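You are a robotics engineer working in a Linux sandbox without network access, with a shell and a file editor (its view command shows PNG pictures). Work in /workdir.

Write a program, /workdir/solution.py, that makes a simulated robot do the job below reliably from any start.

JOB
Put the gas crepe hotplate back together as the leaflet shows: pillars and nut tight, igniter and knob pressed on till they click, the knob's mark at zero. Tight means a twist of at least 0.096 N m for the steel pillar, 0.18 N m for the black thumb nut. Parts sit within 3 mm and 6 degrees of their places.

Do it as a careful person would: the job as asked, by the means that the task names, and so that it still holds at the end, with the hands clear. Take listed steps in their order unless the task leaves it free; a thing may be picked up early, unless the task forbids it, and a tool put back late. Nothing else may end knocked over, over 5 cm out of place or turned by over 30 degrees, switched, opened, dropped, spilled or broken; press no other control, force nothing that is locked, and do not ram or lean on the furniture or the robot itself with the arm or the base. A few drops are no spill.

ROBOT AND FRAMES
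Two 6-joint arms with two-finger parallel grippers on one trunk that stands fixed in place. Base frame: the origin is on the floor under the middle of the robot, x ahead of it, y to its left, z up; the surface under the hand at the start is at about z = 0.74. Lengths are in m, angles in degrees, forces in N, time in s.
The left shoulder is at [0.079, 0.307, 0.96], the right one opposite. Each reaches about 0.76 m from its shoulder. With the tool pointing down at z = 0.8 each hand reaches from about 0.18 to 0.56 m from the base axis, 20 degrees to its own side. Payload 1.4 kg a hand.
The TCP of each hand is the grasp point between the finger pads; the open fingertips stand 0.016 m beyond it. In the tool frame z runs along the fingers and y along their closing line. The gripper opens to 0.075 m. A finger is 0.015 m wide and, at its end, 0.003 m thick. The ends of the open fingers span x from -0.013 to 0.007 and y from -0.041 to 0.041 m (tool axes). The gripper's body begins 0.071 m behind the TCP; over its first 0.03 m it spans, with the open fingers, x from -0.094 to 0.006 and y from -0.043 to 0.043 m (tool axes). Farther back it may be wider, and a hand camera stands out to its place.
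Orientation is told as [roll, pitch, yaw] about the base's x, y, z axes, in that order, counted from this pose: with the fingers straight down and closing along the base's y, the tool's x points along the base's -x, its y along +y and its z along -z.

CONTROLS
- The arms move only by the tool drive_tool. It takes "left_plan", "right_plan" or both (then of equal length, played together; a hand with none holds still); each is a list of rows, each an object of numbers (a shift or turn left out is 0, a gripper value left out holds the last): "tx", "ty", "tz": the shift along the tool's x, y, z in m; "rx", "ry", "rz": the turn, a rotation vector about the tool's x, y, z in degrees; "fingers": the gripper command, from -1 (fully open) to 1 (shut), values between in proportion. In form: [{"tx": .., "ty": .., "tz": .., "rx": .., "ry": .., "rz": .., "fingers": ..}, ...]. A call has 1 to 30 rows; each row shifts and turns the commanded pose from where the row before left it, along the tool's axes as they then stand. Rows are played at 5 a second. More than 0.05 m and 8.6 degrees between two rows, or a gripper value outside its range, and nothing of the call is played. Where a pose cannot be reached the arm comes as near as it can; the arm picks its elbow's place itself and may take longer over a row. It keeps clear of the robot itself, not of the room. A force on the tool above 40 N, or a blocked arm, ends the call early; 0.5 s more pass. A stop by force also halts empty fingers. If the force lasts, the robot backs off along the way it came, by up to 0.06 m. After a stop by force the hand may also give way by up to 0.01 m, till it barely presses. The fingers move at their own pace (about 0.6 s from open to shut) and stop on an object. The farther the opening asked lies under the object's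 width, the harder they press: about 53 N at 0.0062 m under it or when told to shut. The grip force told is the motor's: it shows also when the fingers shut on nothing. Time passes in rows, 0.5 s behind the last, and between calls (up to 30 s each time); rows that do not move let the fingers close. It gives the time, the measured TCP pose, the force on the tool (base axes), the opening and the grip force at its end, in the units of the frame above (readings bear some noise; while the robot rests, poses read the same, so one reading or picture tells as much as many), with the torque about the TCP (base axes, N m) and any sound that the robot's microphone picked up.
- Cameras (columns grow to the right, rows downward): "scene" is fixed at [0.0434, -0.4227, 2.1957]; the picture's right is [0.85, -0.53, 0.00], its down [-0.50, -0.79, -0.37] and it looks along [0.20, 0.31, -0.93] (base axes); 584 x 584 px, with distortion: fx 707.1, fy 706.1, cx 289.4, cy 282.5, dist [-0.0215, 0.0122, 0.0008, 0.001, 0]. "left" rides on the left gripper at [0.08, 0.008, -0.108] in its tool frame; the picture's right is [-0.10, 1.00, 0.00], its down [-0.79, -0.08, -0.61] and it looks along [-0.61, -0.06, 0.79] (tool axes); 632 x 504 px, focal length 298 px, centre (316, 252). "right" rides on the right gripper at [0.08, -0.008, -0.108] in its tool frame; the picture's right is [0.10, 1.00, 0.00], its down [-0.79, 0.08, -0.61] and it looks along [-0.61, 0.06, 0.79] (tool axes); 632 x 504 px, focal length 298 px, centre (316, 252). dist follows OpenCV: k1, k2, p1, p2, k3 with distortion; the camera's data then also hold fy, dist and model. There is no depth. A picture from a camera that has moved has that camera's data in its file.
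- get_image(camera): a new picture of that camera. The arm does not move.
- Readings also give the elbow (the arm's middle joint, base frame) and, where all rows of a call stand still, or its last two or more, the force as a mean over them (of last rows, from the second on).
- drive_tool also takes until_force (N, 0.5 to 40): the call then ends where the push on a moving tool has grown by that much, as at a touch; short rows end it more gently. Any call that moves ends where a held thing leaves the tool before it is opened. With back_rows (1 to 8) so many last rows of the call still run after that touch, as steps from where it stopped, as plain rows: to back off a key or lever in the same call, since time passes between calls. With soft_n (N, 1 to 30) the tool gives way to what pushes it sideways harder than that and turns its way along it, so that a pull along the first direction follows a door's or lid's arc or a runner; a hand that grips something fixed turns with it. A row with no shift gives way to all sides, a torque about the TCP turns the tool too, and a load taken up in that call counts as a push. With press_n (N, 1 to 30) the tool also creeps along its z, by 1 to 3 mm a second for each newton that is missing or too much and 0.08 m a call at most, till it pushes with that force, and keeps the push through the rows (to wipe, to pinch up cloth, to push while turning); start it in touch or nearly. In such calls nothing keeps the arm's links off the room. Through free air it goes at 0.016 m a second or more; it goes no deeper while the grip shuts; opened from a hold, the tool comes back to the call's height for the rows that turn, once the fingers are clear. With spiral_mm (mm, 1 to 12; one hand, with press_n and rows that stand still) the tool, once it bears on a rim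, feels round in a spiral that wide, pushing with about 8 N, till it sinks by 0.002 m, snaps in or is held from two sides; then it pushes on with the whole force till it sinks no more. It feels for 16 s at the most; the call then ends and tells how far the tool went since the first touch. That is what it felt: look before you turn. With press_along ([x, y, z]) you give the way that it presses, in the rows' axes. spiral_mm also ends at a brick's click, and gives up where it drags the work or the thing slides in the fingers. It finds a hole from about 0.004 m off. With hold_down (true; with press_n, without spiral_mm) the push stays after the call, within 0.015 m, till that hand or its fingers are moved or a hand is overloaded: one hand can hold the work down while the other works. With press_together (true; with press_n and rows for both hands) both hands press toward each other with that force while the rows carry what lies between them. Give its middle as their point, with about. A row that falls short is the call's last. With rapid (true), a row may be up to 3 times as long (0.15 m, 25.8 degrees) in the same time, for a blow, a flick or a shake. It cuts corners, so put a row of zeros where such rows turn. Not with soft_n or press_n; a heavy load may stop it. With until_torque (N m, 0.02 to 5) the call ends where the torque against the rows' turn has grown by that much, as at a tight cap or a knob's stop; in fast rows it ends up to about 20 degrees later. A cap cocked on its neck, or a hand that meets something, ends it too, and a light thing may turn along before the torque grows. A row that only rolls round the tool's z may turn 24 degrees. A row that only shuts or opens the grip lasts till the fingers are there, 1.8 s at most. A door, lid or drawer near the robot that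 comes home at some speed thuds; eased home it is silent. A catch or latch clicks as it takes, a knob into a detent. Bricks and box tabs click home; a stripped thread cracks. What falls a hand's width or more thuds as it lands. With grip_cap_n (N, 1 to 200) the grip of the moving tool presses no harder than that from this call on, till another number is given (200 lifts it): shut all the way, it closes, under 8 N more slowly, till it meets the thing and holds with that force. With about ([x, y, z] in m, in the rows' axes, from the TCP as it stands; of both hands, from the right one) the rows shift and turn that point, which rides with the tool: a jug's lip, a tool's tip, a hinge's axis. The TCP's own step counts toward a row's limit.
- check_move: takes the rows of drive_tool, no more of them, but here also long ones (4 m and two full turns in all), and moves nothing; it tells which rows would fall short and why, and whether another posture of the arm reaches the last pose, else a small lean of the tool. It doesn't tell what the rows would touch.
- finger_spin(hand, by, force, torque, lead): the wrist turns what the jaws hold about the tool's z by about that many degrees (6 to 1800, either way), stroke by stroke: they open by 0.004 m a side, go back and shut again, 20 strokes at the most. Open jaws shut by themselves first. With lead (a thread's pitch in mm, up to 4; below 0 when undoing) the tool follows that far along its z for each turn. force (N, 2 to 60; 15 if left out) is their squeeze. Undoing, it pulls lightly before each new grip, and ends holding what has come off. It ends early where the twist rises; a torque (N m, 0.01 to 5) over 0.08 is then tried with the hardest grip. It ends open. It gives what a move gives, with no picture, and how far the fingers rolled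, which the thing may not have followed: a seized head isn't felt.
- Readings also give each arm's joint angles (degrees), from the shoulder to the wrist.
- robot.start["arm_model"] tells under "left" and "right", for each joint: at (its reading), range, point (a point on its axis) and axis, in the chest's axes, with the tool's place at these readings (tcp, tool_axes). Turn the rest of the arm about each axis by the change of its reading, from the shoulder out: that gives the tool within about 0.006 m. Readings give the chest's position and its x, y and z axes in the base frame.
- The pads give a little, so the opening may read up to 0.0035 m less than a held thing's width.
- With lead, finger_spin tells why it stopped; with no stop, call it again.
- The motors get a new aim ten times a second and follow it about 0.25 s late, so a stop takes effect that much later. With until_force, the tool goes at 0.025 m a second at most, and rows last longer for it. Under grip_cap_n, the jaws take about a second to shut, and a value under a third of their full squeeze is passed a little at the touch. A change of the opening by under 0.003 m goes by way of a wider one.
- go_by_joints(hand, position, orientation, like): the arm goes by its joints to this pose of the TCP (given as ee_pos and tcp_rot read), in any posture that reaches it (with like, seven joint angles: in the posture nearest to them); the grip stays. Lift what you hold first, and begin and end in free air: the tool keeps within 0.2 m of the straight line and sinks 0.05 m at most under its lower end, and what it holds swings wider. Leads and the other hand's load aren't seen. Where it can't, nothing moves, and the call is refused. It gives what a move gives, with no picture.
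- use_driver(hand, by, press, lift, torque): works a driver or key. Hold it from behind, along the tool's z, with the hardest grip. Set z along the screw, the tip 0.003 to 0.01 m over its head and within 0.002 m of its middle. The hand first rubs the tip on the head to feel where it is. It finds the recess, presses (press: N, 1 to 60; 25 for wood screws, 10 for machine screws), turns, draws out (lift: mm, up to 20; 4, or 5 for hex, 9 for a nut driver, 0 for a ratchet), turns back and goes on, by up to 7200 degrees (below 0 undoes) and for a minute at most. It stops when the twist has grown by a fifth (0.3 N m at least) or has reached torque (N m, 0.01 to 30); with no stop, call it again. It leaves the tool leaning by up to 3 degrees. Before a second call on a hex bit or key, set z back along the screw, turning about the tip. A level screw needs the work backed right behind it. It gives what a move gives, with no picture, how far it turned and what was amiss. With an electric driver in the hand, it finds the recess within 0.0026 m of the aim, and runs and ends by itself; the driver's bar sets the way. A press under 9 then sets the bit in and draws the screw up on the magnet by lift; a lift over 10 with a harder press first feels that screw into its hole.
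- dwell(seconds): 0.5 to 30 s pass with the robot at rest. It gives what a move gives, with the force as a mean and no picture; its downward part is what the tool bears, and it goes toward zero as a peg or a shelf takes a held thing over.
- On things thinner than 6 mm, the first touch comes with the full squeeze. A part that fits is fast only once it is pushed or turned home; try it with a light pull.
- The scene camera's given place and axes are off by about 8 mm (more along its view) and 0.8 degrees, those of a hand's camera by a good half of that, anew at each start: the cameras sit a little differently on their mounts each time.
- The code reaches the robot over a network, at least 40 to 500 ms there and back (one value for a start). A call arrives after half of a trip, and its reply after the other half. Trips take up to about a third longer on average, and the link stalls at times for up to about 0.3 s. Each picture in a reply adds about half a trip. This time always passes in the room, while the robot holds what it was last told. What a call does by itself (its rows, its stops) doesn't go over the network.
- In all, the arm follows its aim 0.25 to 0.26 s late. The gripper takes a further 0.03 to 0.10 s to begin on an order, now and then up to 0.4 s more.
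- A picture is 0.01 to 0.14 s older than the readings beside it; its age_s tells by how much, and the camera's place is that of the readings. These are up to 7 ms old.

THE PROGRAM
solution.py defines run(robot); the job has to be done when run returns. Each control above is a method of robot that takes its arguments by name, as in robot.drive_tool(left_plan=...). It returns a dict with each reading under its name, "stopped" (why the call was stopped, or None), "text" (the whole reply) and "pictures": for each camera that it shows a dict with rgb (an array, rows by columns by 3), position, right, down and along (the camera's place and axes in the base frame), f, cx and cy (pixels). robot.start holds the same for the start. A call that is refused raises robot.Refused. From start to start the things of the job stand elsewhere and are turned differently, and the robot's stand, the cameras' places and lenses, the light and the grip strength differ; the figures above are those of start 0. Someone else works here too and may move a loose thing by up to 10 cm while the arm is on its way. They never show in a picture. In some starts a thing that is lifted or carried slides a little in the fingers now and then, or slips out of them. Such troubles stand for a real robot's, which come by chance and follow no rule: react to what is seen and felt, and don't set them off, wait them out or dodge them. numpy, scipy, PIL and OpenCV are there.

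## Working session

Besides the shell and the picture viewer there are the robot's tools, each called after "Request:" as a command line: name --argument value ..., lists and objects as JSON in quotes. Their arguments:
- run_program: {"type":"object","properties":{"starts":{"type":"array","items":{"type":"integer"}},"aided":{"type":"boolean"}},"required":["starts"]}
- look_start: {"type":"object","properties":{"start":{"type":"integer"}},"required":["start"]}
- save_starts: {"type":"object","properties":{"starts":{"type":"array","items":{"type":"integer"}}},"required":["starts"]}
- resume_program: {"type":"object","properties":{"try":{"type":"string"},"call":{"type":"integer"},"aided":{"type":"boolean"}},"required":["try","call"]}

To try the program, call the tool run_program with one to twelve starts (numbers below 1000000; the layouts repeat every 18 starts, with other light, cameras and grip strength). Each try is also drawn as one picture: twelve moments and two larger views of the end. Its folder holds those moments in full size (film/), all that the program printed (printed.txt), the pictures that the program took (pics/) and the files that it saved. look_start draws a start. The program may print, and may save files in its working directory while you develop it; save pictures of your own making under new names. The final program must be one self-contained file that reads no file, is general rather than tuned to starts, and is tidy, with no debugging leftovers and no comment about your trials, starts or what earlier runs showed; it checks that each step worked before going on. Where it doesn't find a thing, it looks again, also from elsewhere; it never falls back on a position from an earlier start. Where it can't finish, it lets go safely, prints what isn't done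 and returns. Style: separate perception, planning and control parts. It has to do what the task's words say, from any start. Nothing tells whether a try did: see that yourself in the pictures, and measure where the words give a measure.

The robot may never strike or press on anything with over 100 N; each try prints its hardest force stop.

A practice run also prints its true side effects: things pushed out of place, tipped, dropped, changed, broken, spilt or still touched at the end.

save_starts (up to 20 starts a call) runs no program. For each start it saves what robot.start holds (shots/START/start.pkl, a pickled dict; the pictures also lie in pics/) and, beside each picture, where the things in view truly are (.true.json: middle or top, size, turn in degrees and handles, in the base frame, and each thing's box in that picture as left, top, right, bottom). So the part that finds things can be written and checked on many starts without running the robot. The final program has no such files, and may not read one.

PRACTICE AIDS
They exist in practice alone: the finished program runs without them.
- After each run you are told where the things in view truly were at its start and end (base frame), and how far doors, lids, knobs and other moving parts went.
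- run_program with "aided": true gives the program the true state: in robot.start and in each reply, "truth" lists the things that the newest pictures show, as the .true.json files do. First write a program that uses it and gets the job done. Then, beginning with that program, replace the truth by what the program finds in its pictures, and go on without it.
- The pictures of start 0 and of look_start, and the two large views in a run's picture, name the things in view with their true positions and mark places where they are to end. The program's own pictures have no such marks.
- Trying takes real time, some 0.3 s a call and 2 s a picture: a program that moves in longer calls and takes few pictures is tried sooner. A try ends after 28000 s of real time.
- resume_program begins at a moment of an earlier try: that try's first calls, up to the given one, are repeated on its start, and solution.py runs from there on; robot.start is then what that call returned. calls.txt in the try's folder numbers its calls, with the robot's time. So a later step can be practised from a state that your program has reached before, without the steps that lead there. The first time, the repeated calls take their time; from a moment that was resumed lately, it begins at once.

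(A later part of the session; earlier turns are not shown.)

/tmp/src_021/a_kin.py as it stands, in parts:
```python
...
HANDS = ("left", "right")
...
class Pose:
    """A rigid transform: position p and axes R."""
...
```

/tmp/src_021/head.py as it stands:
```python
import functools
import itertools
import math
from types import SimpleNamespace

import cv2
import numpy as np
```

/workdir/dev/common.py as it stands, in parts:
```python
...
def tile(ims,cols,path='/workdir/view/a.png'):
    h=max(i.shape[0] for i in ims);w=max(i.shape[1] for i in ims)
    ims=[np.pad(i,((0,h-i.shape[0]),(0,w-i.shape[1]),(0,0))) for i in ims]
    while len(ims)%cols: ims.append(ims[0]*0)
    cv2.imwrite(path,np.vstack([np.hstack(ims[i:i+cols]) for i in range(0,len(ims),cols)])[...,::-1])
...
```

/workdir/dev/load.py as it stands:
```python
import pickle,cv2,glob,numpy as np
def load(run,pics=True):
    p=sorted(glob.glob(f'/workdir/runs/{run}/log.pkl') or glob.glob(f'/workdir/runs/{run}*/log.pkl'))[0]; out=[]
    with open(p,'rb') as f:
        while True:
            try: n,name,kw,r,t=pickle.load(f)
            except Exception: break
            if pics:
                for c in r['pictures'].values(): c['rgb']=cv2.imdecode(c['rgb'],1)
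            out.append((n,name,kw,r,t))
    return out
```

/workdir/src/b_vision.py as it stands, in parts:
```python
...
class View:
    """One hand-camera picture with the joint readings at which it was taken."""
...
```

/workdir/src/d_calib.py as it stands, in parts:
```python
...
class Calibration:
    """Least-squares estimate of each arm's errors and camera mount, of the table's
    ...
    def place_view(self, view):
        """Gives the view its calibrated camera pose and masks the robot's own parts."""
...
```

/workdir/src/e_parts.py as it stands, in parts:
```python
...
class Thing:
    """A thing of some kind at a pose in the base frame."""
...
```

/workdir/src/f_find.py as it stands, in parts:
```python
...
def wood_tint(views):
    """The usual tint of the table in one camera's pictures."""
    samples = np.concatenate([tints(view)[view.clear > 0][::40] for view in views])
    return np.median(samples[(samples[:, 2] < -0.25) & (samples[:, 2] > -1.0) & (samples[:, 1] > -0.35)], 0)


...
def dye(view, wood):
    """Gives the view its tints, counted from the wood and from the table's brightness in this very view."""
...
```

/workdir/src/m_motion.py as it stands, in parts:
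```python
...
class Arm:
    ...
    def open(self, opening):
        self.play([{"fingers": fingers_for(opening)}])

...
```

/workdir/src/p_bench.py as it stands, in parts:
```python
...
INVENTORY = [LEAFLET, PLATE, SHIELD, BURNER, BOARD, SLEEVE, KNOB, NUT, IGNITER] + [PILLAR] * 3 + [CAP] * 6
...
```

```bash
cd /workdir/dev; cat > x14.py <<'E'
from common import *
import pickle,time
KN={k.name:k for k in set(INVENTORY)}
def views_between(run,a,b):
    V=[];w={'left':.075,'right':.075}
    with open(f'/workdir/runs/{run}/log.pkl','rb') as f:
        while True:
            try: n,name,kw,r,t=pickle.load(f)
            except Exception: break
            for h in HANDS: w[h]=r.get(h+'_width',w[h])
            if n>b: break
            if name=='get_image' and (a<=n or len(V)<32):
                h=kw['camera']; p=r['pictures'][h]; p['rgb']=cv2.imdecode(p['rgb'],1); v=View(p,h,w[h]); v.truth=r.get('truth',[]); v.n=n; V.append(v)
    return V[:32],V[32:]
def setup(run,a,b):
    d=pickle.load(open(f'/workdir/runs/{run}/found.pkl','rb')); C=Calibration(); C.x=d[4]; C.body_slot=33; B=Pose(d[0],d[1])
    S,V=views_between(run,a,b); wood={h:wood_tint([v for v in S if v.hand==h]) for h in HANDS}
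    for v in V: dye(C.place_view(v),wood[v.hand])
    return d,B,V,[Thing(KN[t[0]],Pose(t[1],t[2])) for t in d[2]]
if __name__=='__main__':
    d,B,V,F=setup('021_start135',693,715)
    for v in V: print(v.n,[(t['centre'],t['tilt'],t['yaw'],t['foot_top_z']) for t in v.truth if t['name']=='baking plate'])
    tile([v.rgb for v in V[:9]],3)
E
python3 x14.py; cat ../src/b_vision.py | sed -n 95,248p
```

```text
698 [([0.306, 0.018, 0.8], 32, -128.0, [0.69, 0.911])]
700 [([0.306, 0.018, 0.8], 32, -128.0, [0.69, 0.911])]
702 [([0.306, 0.018, 0.8], 32, -128.0, [0.69, 0.911])]
704 [([0.306, 0.018, 0.8], 32, -128.0, [0.69, 0.911])]
706 [([0.306, 0.018, 0.8], 32, -128.0, [0.69, 0.911])]
708 [([0.306, 0.018, 0.8], 32, -128.0, [0.69, 0.911])]
711 [([0.306, 0.018, 0.8], 32, -128.0, [0.69, 0.911])]
713 [([0.306, 0.018, 0.8], 32, -128.0, [0.69, 0.911])]
715 [([0.306, 0.018, 0.8], 32, -128.0, [0.69, 0.911])]

    def __add__(self, other):
        return Outline(*(np.concatenate(pair) for pair in zip(self.fields(), other.fields())))

    def __len__(self):
        return len(self.points)

    def fields(self):
        return self.points, self.tangents, self.outward, self.style

    def where(self, keep):
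        return Outline(*(field[keep] for field in self.fields()))

    def moved(self, pose):
        return Outline(pose.apply(self.points), self.tangents @ pose.R.T, self.outward @ pose.R.T, self.style)


def joined(outlines):
    return Outline(*(np.concatenate(fields) for fields in zip(*(o.fields() for o in outlines))))


def circle(radius, z, style, count, start=0.0, end=360.0, centre=(0.0, 0.0)):
    a = np.radians(start + (end - start) * (np.arange(count) + 0.5) / count)
    radial = np.stack([np.cos(a), np.sin(a), 0 * a], 1)
    return Outline(radial * radius + [centre[0], centre[1], z], np.cross(UP, radial), radial, style)


def segment(a, b, outward, style, count):
    a, b = np.asarray(a, float), np.asarray(b, float)
    t = (np.arange(count)[:, None] + 0.5) / count
    return Outline(a + (b - a) * t, unit(b - a), outward, style)


def polygon(corners, z, style, count):
    """A level polygon, its corners listed counter-clockwise."""
    corners = np.c_[corners, np.full(len(corners), z)]
    return joined([segment(a, b, np.cross(b - a, UP), style, count)
                   for a, b in zip(corners, np.roll(corners, -1, 0))])


def facing_arc(eye, radius, centre=(0.0, 0.0)):
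    """Heading and half width of the side of an upright cylinder that the eye sees."""
    d = eye[:2] - np.asarray(centre)
    return heading(d), math.degrees(math.acos(min(1.0, radius / max(length(d), 1e-6))))


def flanks(eye, radius, low, high, style, count, centre=(0.0, 0.0)):
    """The two straight silhouette lines of an upright cylinder."""
    toward, half = facing_arc(eye, radius, centre)
    lines = []
    for n in (bearing(toward - half), bearing(toward + half)):
        foot = n * radius + [centre[0], centre[1], 0]
        lines.append(segment(foot + UP * low, foot + UP * high, n, style, count))
    return joined(lines)


def rod(eye, a, b, radius, style, count):
    """The two silhouette lines of a thin round rod from a to b."""
    a, b = np.asarray(a, float), np.asarray(b, float)
    n = unit(np.cross(b - a, eye - a))
    return joined([segment(a + n * s * radius, b + n * s * radius, n * s, style, count) for s in (-1, 1)])


def edge_normals(view, outline):
    """Pixels and outward picture normals of an outline given in the camera's axes."""
    uv = view.pixels(outline.points)
    along = unit(view.pixels(outline.points + outline.tangents * 1e-4) - uv)
    normal = along[..., ::-1] * [1, -1]
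    out = view.pixels(outline.points + unit(outline.outward) * 1e-4) - uv
    return uv, normal * np.where((normal * out).sum(-1, keepdims=True) < 0, -1, 1)


def edge_strength(step, style):
    """Strength of colour steps (inside minus outside) for each sample's style."""
    weighted = step * style[..., :3]
    return np.where(style[..., 3] > 0, np.maximum(weighted.sum(-1), 0), np.sqrt((weighted ** 2).sum(-1)))


class Edges:
    """Edges found in a view beside the samples of an outline."""

    def __init__(self, view, outline, to_camera, reach):
        seen = outline.moved(to_camera)
        uv, normal = edge_normals(view, seen)
        keep = view.shows(uv) & (seen.points[:, 2] > 0.02)
        uv, normal, style = uv[keep], normal[keep], outline.style[keep]
        steps = np.arange(-reach - 1, reach + 1.01, 0.5)
        line = uv[:, None] + normal[:, None] * steps[:, None]
        side = (normal[:, ::-1] * [1, -1])[:, None] * 1.2
        profile = (view.sample(line) + view.sample(line + side) + view.sample(line - side)) / 3
        strength = edge_strength(profile[:, :-2] - profile[:, 2:], style[:, None]) * view.shows(line[:, 1:-1])
        inner = strength[:, 1:-1]
        peaks = inner * (inner >= strength[:, :-2]) * (inner >= strength[:, 2:])
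        best = np.argmax(peaks * np.exp(-0.7 * (steps[2:-2] / reach) ** 2), 1)
        rows = np.arange(len(uv))
        before, at, after = (strength[rows, best + k] for k in range(3))
        offset = steps[2:-2][best] + 0.25 * np.clip((before - after) / np.minimum(before - 2 * at + after, -1e-6), -1, 1)
        self.view, self.kept = view, keep
        self.points, self.normal = outline.points[keep], normal
        self.found = uv + normal * offset[:, None]
        self.weight = np.clip((peaks[rows, best] - 1.5) / 5.0, 0, 1)

    def misses(self, to_camera):
        return ((self.view.pixels(to_camera.apply(self.points)) - self.found) * self.normal).sum(1)

    def support(self, to_camera, within=1.0, swell=0.0):
        """How many samples lie on a clear edge."""
        return float((self.weight * (np.abs(self.misses(to_camera) + swell) < within)).sum())


def fit_edges(sights, x, mean, spread, reaches, noise=0.6, swell=lambda x: 0.0):
    """Fits parameters x so that outlines lie on the edges of their views.

    A sight is (view, outline for an eye, camera-from-shape pose for parameters). The prior is
    mean and spread. Returns the parameters, the information of the edges alone, and the number
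    of samples that agree and that were in sight."""
    x, spread = np.array(x, float), np.asarray(spread, float)
    prior = np.diag(1 / spread ** 2)
    for reach in reaches:
        found = [(Edges(view, outline(place(x).inv().p), place(x), reach), place) for view, outline, place in sights]
        weight = np.concatenate([edges.weight for edges, _ in found])

        def misses(at):
            return np.concatenate([edges.misses(place(at)) for edges, place in found]) + swell(at)

        r = misses(x)
        J = np.stack([(misses(x + step) - r) / 0.01 for step in np.eye(len(x)) * 0.01], 1)
        dx = np.zeros(len(x))
        for scale in np.geomspace(reach / 1.5, max(reach / 6, 0.45), 6):
            w = weight / (1 + ((r + J @ dx) / scale) ** 2) ** 2 / max(noise, scale) ** 2
            information = J.T @ (J * w[:, None])
            dx = -np.linalg.solve(information + prior, J.T @ (w * r) + prior @ (x - mean))
        x = x + dx
    agree = sum(edges.support(place(x), 1.0, swell(x)) for edges, place in found)
    return x, information, agree, len(weight)


def edge_score(view, uv, normal, style, width, full):
    """For each sample, 0 to 1: is there an edge within about width pixels? NaN where hidden."""
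    step = view.sample(uv - normal * width, width) - view.sample(uv + normal * width, width)
    return np.where(view.shows(uv), np.minimum(edge_strength(step, style) / full, 1), np.nan)


def placement_scores(view, outline, poses, width, unseen=0.3, full=14.0):
    """Mean edge score of an outline at each of many camera-from-shape poses."""
    if not len(outline):
        return np.zeros(len(poses))
    R, p = np.array([pose.R for pose in poses]), np.array([pose.p for pose in poses])
    seen = SimpleNamespace(points=outline.points @ R.transpose(0, 2, 1) + p[:, None],
                           tangents=outline.tangents @ R.transpose(0, 2, 1),
                           outward=outline.outward @ R.transpose(0, 2, 1))
    uv, normal = edge_normals(view, seen)
    return np.nan_to_num(edge_score(view, uv, normal, outline.style, width, full), nan=unseen).mean(1)
```

View /workdir/view/a.png

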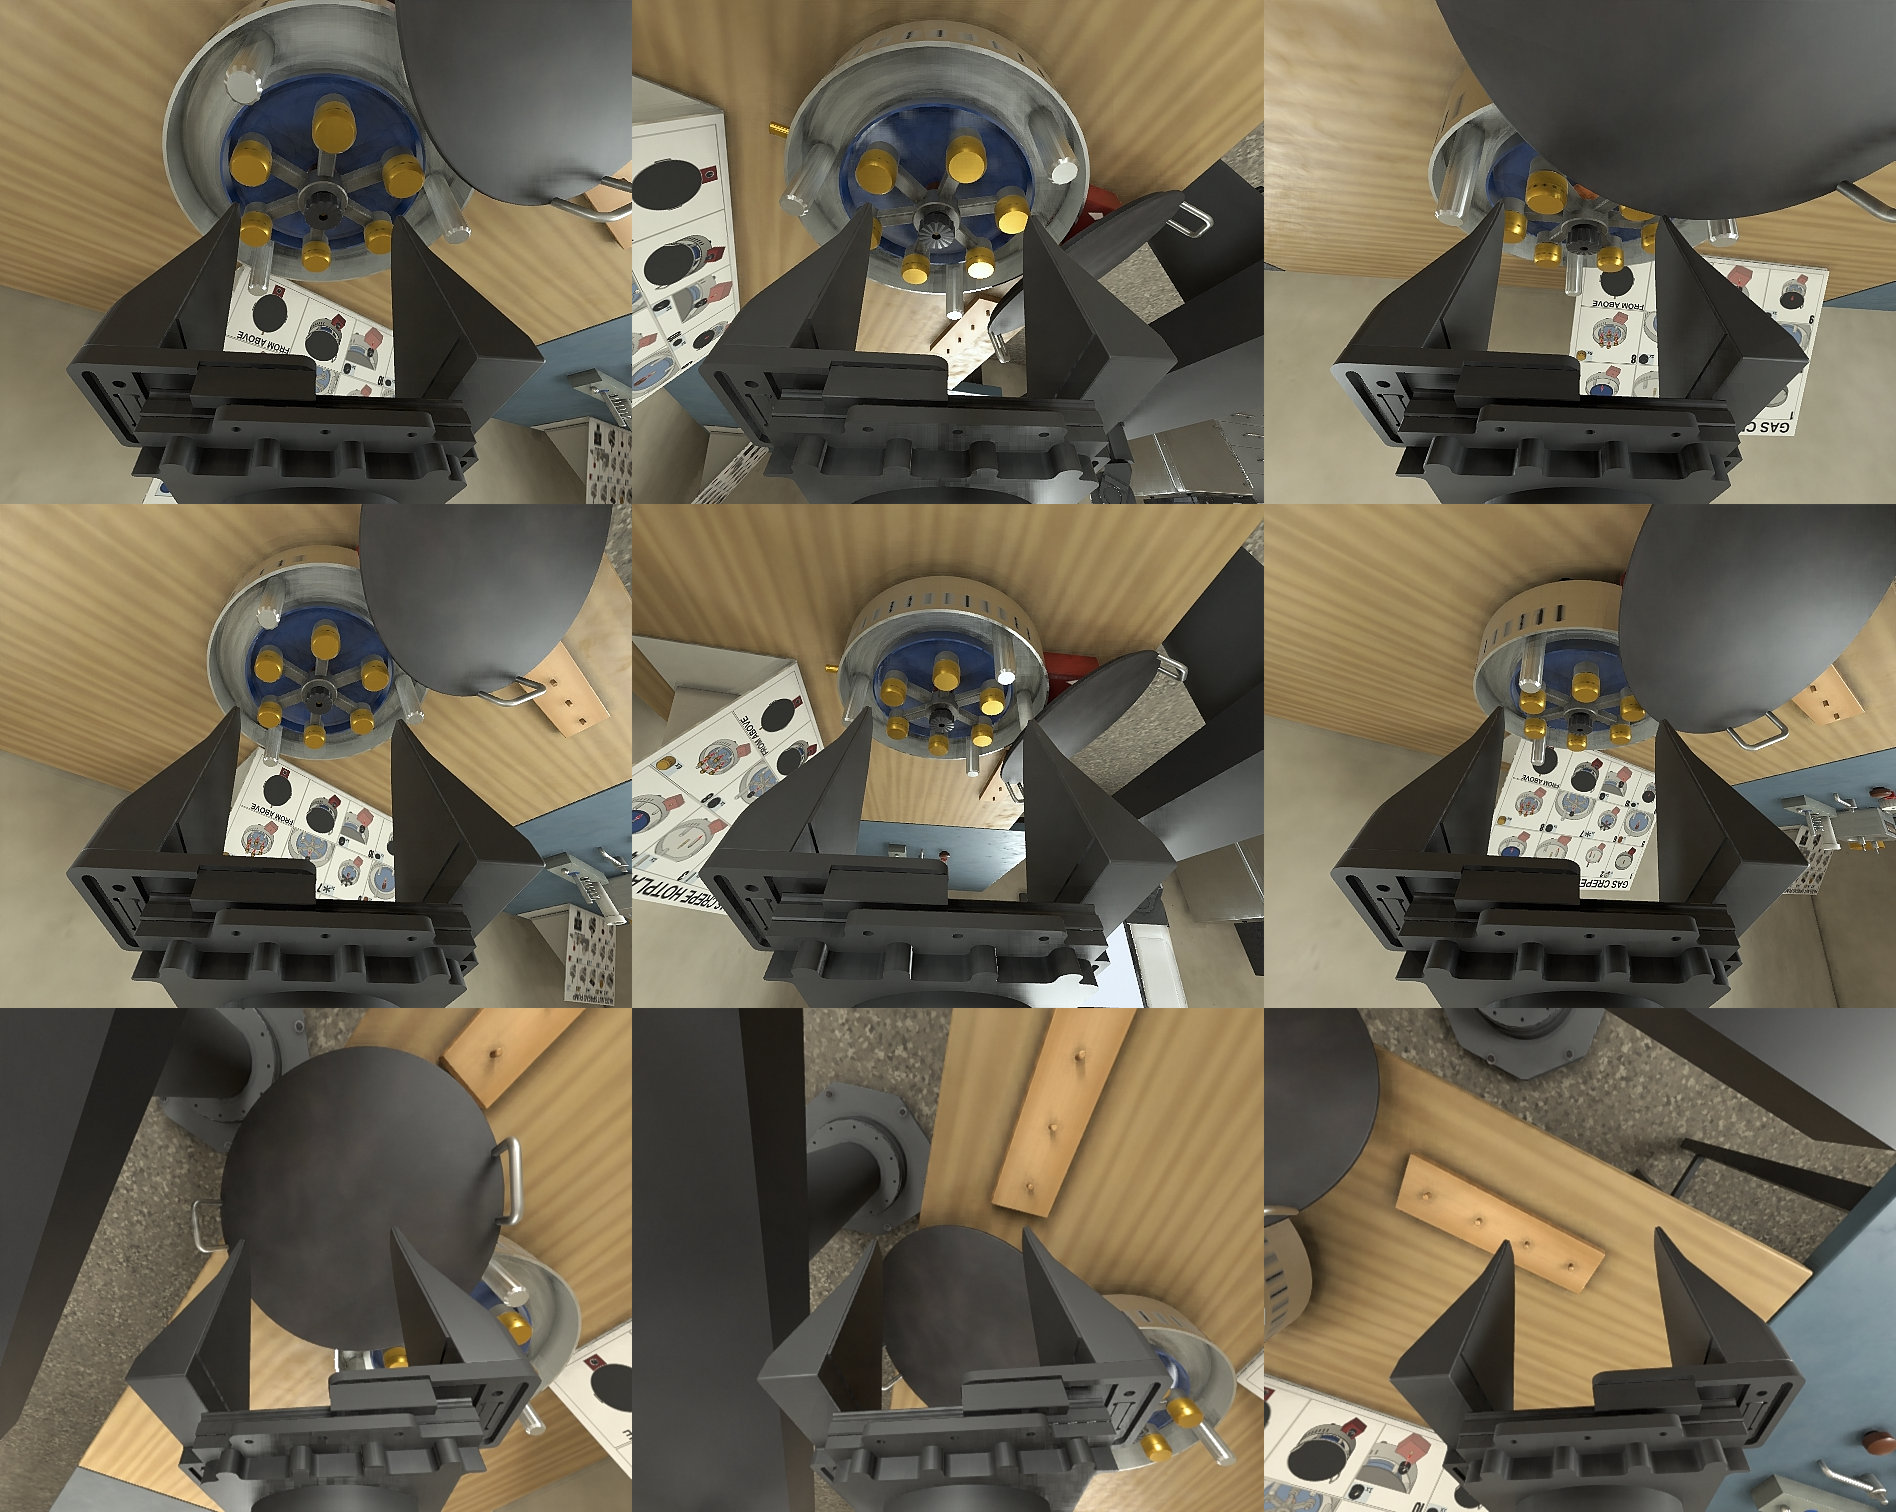

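```bash
cd /workdir/dev; sed -n 1,110p ../src/a_kin.py; sed -n 1,92p ../src/b_vision.py; grep -n "^PAN_\|^BOX_\|^HEX\|^STUD\|^PIN\|^POST\|^SPINDLE" ../src/*.py
```

```text
# ======================================================================================
# Geometry and kinematics
# ======================================================================================

UP = np.array([0.0, 0.0, 1.0])
TOOL_DOWN = np.diag([-1.0, 1.0, -1.0])
HANDS = ("left", "right")
SIDE = {"left": 1.0, "right": -1.0}
OTHER = {"left": "right", "right": "left"}
JOINT_RANGE = np.array([[-148, 173], [-88, 118], [2, 175], [-88, 88], [2, 178], [-118, 118]], float)
UPPER_ARM = 0.264
FOREARM = np.array([0.245, 0.0, 0.06])
FOREARM_LENGTH = float(np.linalg.norm(FOREARM))
FOREARM_BEND = math.degrees(math.atan2(FOREARM[2], FOREARM[0]))
WRIST_LINK = 0.074
WRIST_TO_TCP = np.array([0.044, 0.0, 0.1664])
MAX_OPENING = 0.075


def rot_x(deg):
    c, s = math.cos(math.radians(deg)), math.sin(math.radians(deg))
    return np.array([[1, 0, 0], [0, c, -s], [0, s, c]])


def rot_y(deg):
    c, s = math.cos(math.radians(deg)), math.sin(math.radians(deg))
    return np.array([[c, 0, s], [0, 1, 0], [-s, 0, c]])


def rot_z(deg):
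    c, s = math.cos(math.radians(deg)), math.sin(math.radians(deg))
    return np.array([[c, -s, 0], [s, c, 0], [0, 0, 1]])


def rot_vec(deg):
    """Rotation matrix of a rotation vector given in degrees."""
    return cv2.Rodrigues(np.radians(np.asarray(deg, float)))[0]


def vec_of(R):
    """Rotation vector, in degrees, of a rotation matrix."""
    axis = np.array([R[2, 1] - R[1, 2], R[0, 2] - R[2, 0], R[1, 0] - R[0, 1]]) / 2
    sine, cosine = length(axis), (np.trace(R) - 1) / 2
    if sine < 1e-4 and cosine < 0:
        return np.degrees(cv2.Rodrigues(R)[0].ravel())
    return axis * math.degrees(math.atan2(sine, cosine)) / max(sine, 1e-12)


def unit(v):
    v = np.asarray(v, float)
    return v / np.maximum(np.linalg.norm(v, axis=-1, keepdims=True), 1e-12)


def length(v):
    return float(np.linalg.norm(v))


def wrap(deg, period=360.0):
    return (deg + period / 2) % period - period / 2


def heading(v):
    return math.degrees(math.atan2(v[1], v[0]))


def bearing(deg):
    return np.array([math.cos(math.radians(deg)), math.sin(math.radians(deg)), 0.0])


def angle_between(a, b):
    return math.degrees(math.acos(float(np.clip(unit(a) @ unit(b), -1, 1))))


def turn_onto(a, b):
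    """The smallest rotation that takes direction a to direction b."""
    return rot_vec(unit(np.cross(a, b)) * angle_between(a, b))


class Pose:
    """A rigid transform: position p and axes R."""

    def __init__(self, p=(0.0, 0.0, 0.0), R=None):
        self.p = np.array(p, float)
        self.R = np.eye(3) if R is None else np.array(R, float)

    def __matmul__(self, other):
        return Pose(self.p + self.R @ other.p, self.R @ other.R)

    def inv(self):
        return Pose(-self.R.T @ self.p, self.R.T)

    def apply(self, points):
        return np.asarray(points, float) @ self.R.T + self.p

    def shifted(self, by):
        return Pose(self.p + by, self.R)

    def raised(self, by):
        return Pose(self.p + UP * by, self.R)

    def turned(self, R, about):
        return Pose(about + R @ (self.p - about), R @ self.R)

    def nudged(self, x):
        """Shifted by x[:3] (mm) and turned by x[3:] (degrees), both in the parent's axes."""
        return Pose(self.p + np.asarray(x[:3]) / 1000, rot_vec(x[3:6]) @ self.R)

    def minus(self, other):
        """The nudge that leads from other to this pose."""
        return np.r_[(self.p - other.p) * 1000, vec_of(self.R @ other.R.T)]
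# ======================================================================================
# Perception: pictures, outlines and edge fitting
# ======================================================================================

def nearest_rotation(M):
    u, _, vt = np.linalg.svd(M)
    return u @ vt


def stated_mount(hand):
    """The hand camera in its tool frame, as the robot's data state it."""
    s = SIDE[hand]
    axes = np.array([[-0.0975 * s, 0.99525, 0.0], [-0.78715, -0.0771 * s, -0.612], [-0.6091, -0.0597 * s, 0.7909]])
    return Pose([0.0798, 0.00783 * s, -0.10836 + 0.00023 * s], nearest_rotation(axes.T))


MOUNT = {hand: stated_mount(hand) for hand in HANDS}

# Pictures are held as brightness, red minus blue, and red minus green. An edge style is a
# weight for each of these, and whether the weighted value must fall from inside to outside.
CHANNELS = np.array([[1 / 3, 1 / 3, 1 / 3], [1, 0, -1], [1, -1, 0]], np.float32)
ANY_EDGE = (1.0, 0.8, 0.8, 0)
HUE_EDGE = (0.25, 1.0, 1.0, 0)
BRIGHT_EDGE = (1.0, 0.0, 0.0, 1)
DARK_EDGE = (-1.0, 0.0, 0.0, 1)
BRASS_EDGE = (-0.3, 1.0, 0.0, 1)
RED_EDGE = (-0.3, 0.0, 1.0, 1)
BLUE_EDGE = (0.0, -1.0, 0.0, 1)
BLUE_HOLE = (0.0, 1.0, 0.0, 1)
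GREY_EDGE = (0.0, -1.0, -0.5, 1)


class View:
    """One hand-camera picture with the joint readings at which it was taken."""

    def __init__(self, picture, hand, opening):
        self.hand, self.opening = hand, opening
        self.rgb = np.asarray(picture["rgb"], np.uint8)
        self.height, self.width = self.rgb.shape[:2]
        self.f, self.centre = float(picture["f"]), np.array([picture["cx"], picture["cy"]], float) - 0.5
        axes = nearest_rotation(np.array([picture["right"], picture["down"], picture["along"]], float).T)
        self.camera = Pose(picture["position"], axes)
        self.q = inverse(hand, self.camera @ MOUNT[hand].inv())
        self.clear = np.ones((self.height, self.width), np.uint8)

    @functools.lru_cache(maxsize=7)
    def channels(self, width):
        """The picture's channels, blurred to suit edges that are sought within so many pixels."""
        image = cv2.transform(np.float32(self.rgb), CHANNELS)
        return cv2.GaussianBlur(image, (0, 0), 0.7 if width <= 1.5 else math.hypot(0.7, width / 3))

    def pixels(self, points):
        """Pixels of points given in the camera's axes."""
        return points[..., :2] / np.maximum(points[..., 2:], 0.01) * self.f + self.centre

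    def project(self, points):
        return self.pixels((np.asarray(points, float) - self.camera.p) @ self.camera.R)

    def rays(self, uv):
        xy = (np.asarray(uv, float) - self.centre) / self.f
        return np.concatenate([xy, np.ones_like(xy[..., :1])], -1) @ self.camera.R.T

    def on_level(self, uv, z):
        """Where the rays through these pixels meet the level plane at height z."""
        d = self.rays(uv)
        return self.camera.p + d * ((z - self.camera.p[2]) / np.minimum(d[..., 2:], -1e-3))

    def shows(self, uv):
        u, v = np.rint(uv[..., 0]).astype(int), np.rint(uv[..., 1]).astype(int)
        inside = (u > 1) & (v > 1) & (u < self.width - 2) & (v < self.height - 2)
        return inside & (self.clear[np.clip(v, 0, self.height - 1), np.clip(u, 0, self.width - 1)] > 0)

    def sample(self, uv, width=1):
        flat = np.ascontiguousarray(uv, np.float32).reshape(-1, 2)
        count = len(flat)
        flat = np.pad(flat, ((0, -count % 1024 if count else 1024), (0, 0))).reshape(-1, 1024, 2)
        values = cv2.remap(self.channels(max(width, 1.5)), flat, None, cv2.INTER_LINEAR, borderMode=cv2.BORDER_REPLICATE)
        return values.reshape(-1, 3)[:count].reshape(*uv.shape[:-1], 3)

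    def cover(self, points, margin=2):
        """Marks the hull of these points (camera axes) as hidden."""
        hull = cv2.convexHull(np.rint(np.clip(self.pixels(points), -3000, 3000)).astype(np.int32))
        cv2.fillConvexPoly(self.clear, hull, 0)
        cv2.polylines(self.clear, [hull], True, 0, 2 * margin + 1)


class Outline:
    """Edge samples of a shape: points, tangents, outward directions and edge styles."""

    def __init__(self, points, tangents, outward, style):
        self.points = np.asarray(points, float).reshape(-1, 3)
        self.tangents = np.broadcast_to(tangents, self.points.shape)
../src/c_shapes.py:6:PAN_RADIUS, PAN_WALL, PAN_FLOOR, PAN_RIM = 0.116, 0.1102, 0.040, 0.070
../src/c_shapes.py:7:STUD_CIRCLE, STUD_TOP, PIN_TOP = 0.097, 0.050, 0.052
../src/c_shapes.py:8:STUD_HEADINGS, PIN_HEADING = (0, 120, 240), 180
../src/c_shapes.py:9:HEX_TOP, POST_TOP = 0.080, 0.094
../src/c_shapes.py:10:BOX_FRONT, BOX_HALF_WIDTH, BOX_TOP = 0.1779, 0.036, 0.040
../src/c_shapes.py:11:SPINDLE, SPINDLE_TOP = (-0.150, 0.0), 0.0535
../src/e_parts.py:176:POST = Turned("centre post", [(6, 0), (6, 40)], "brass", BRASS_EDGE)
```

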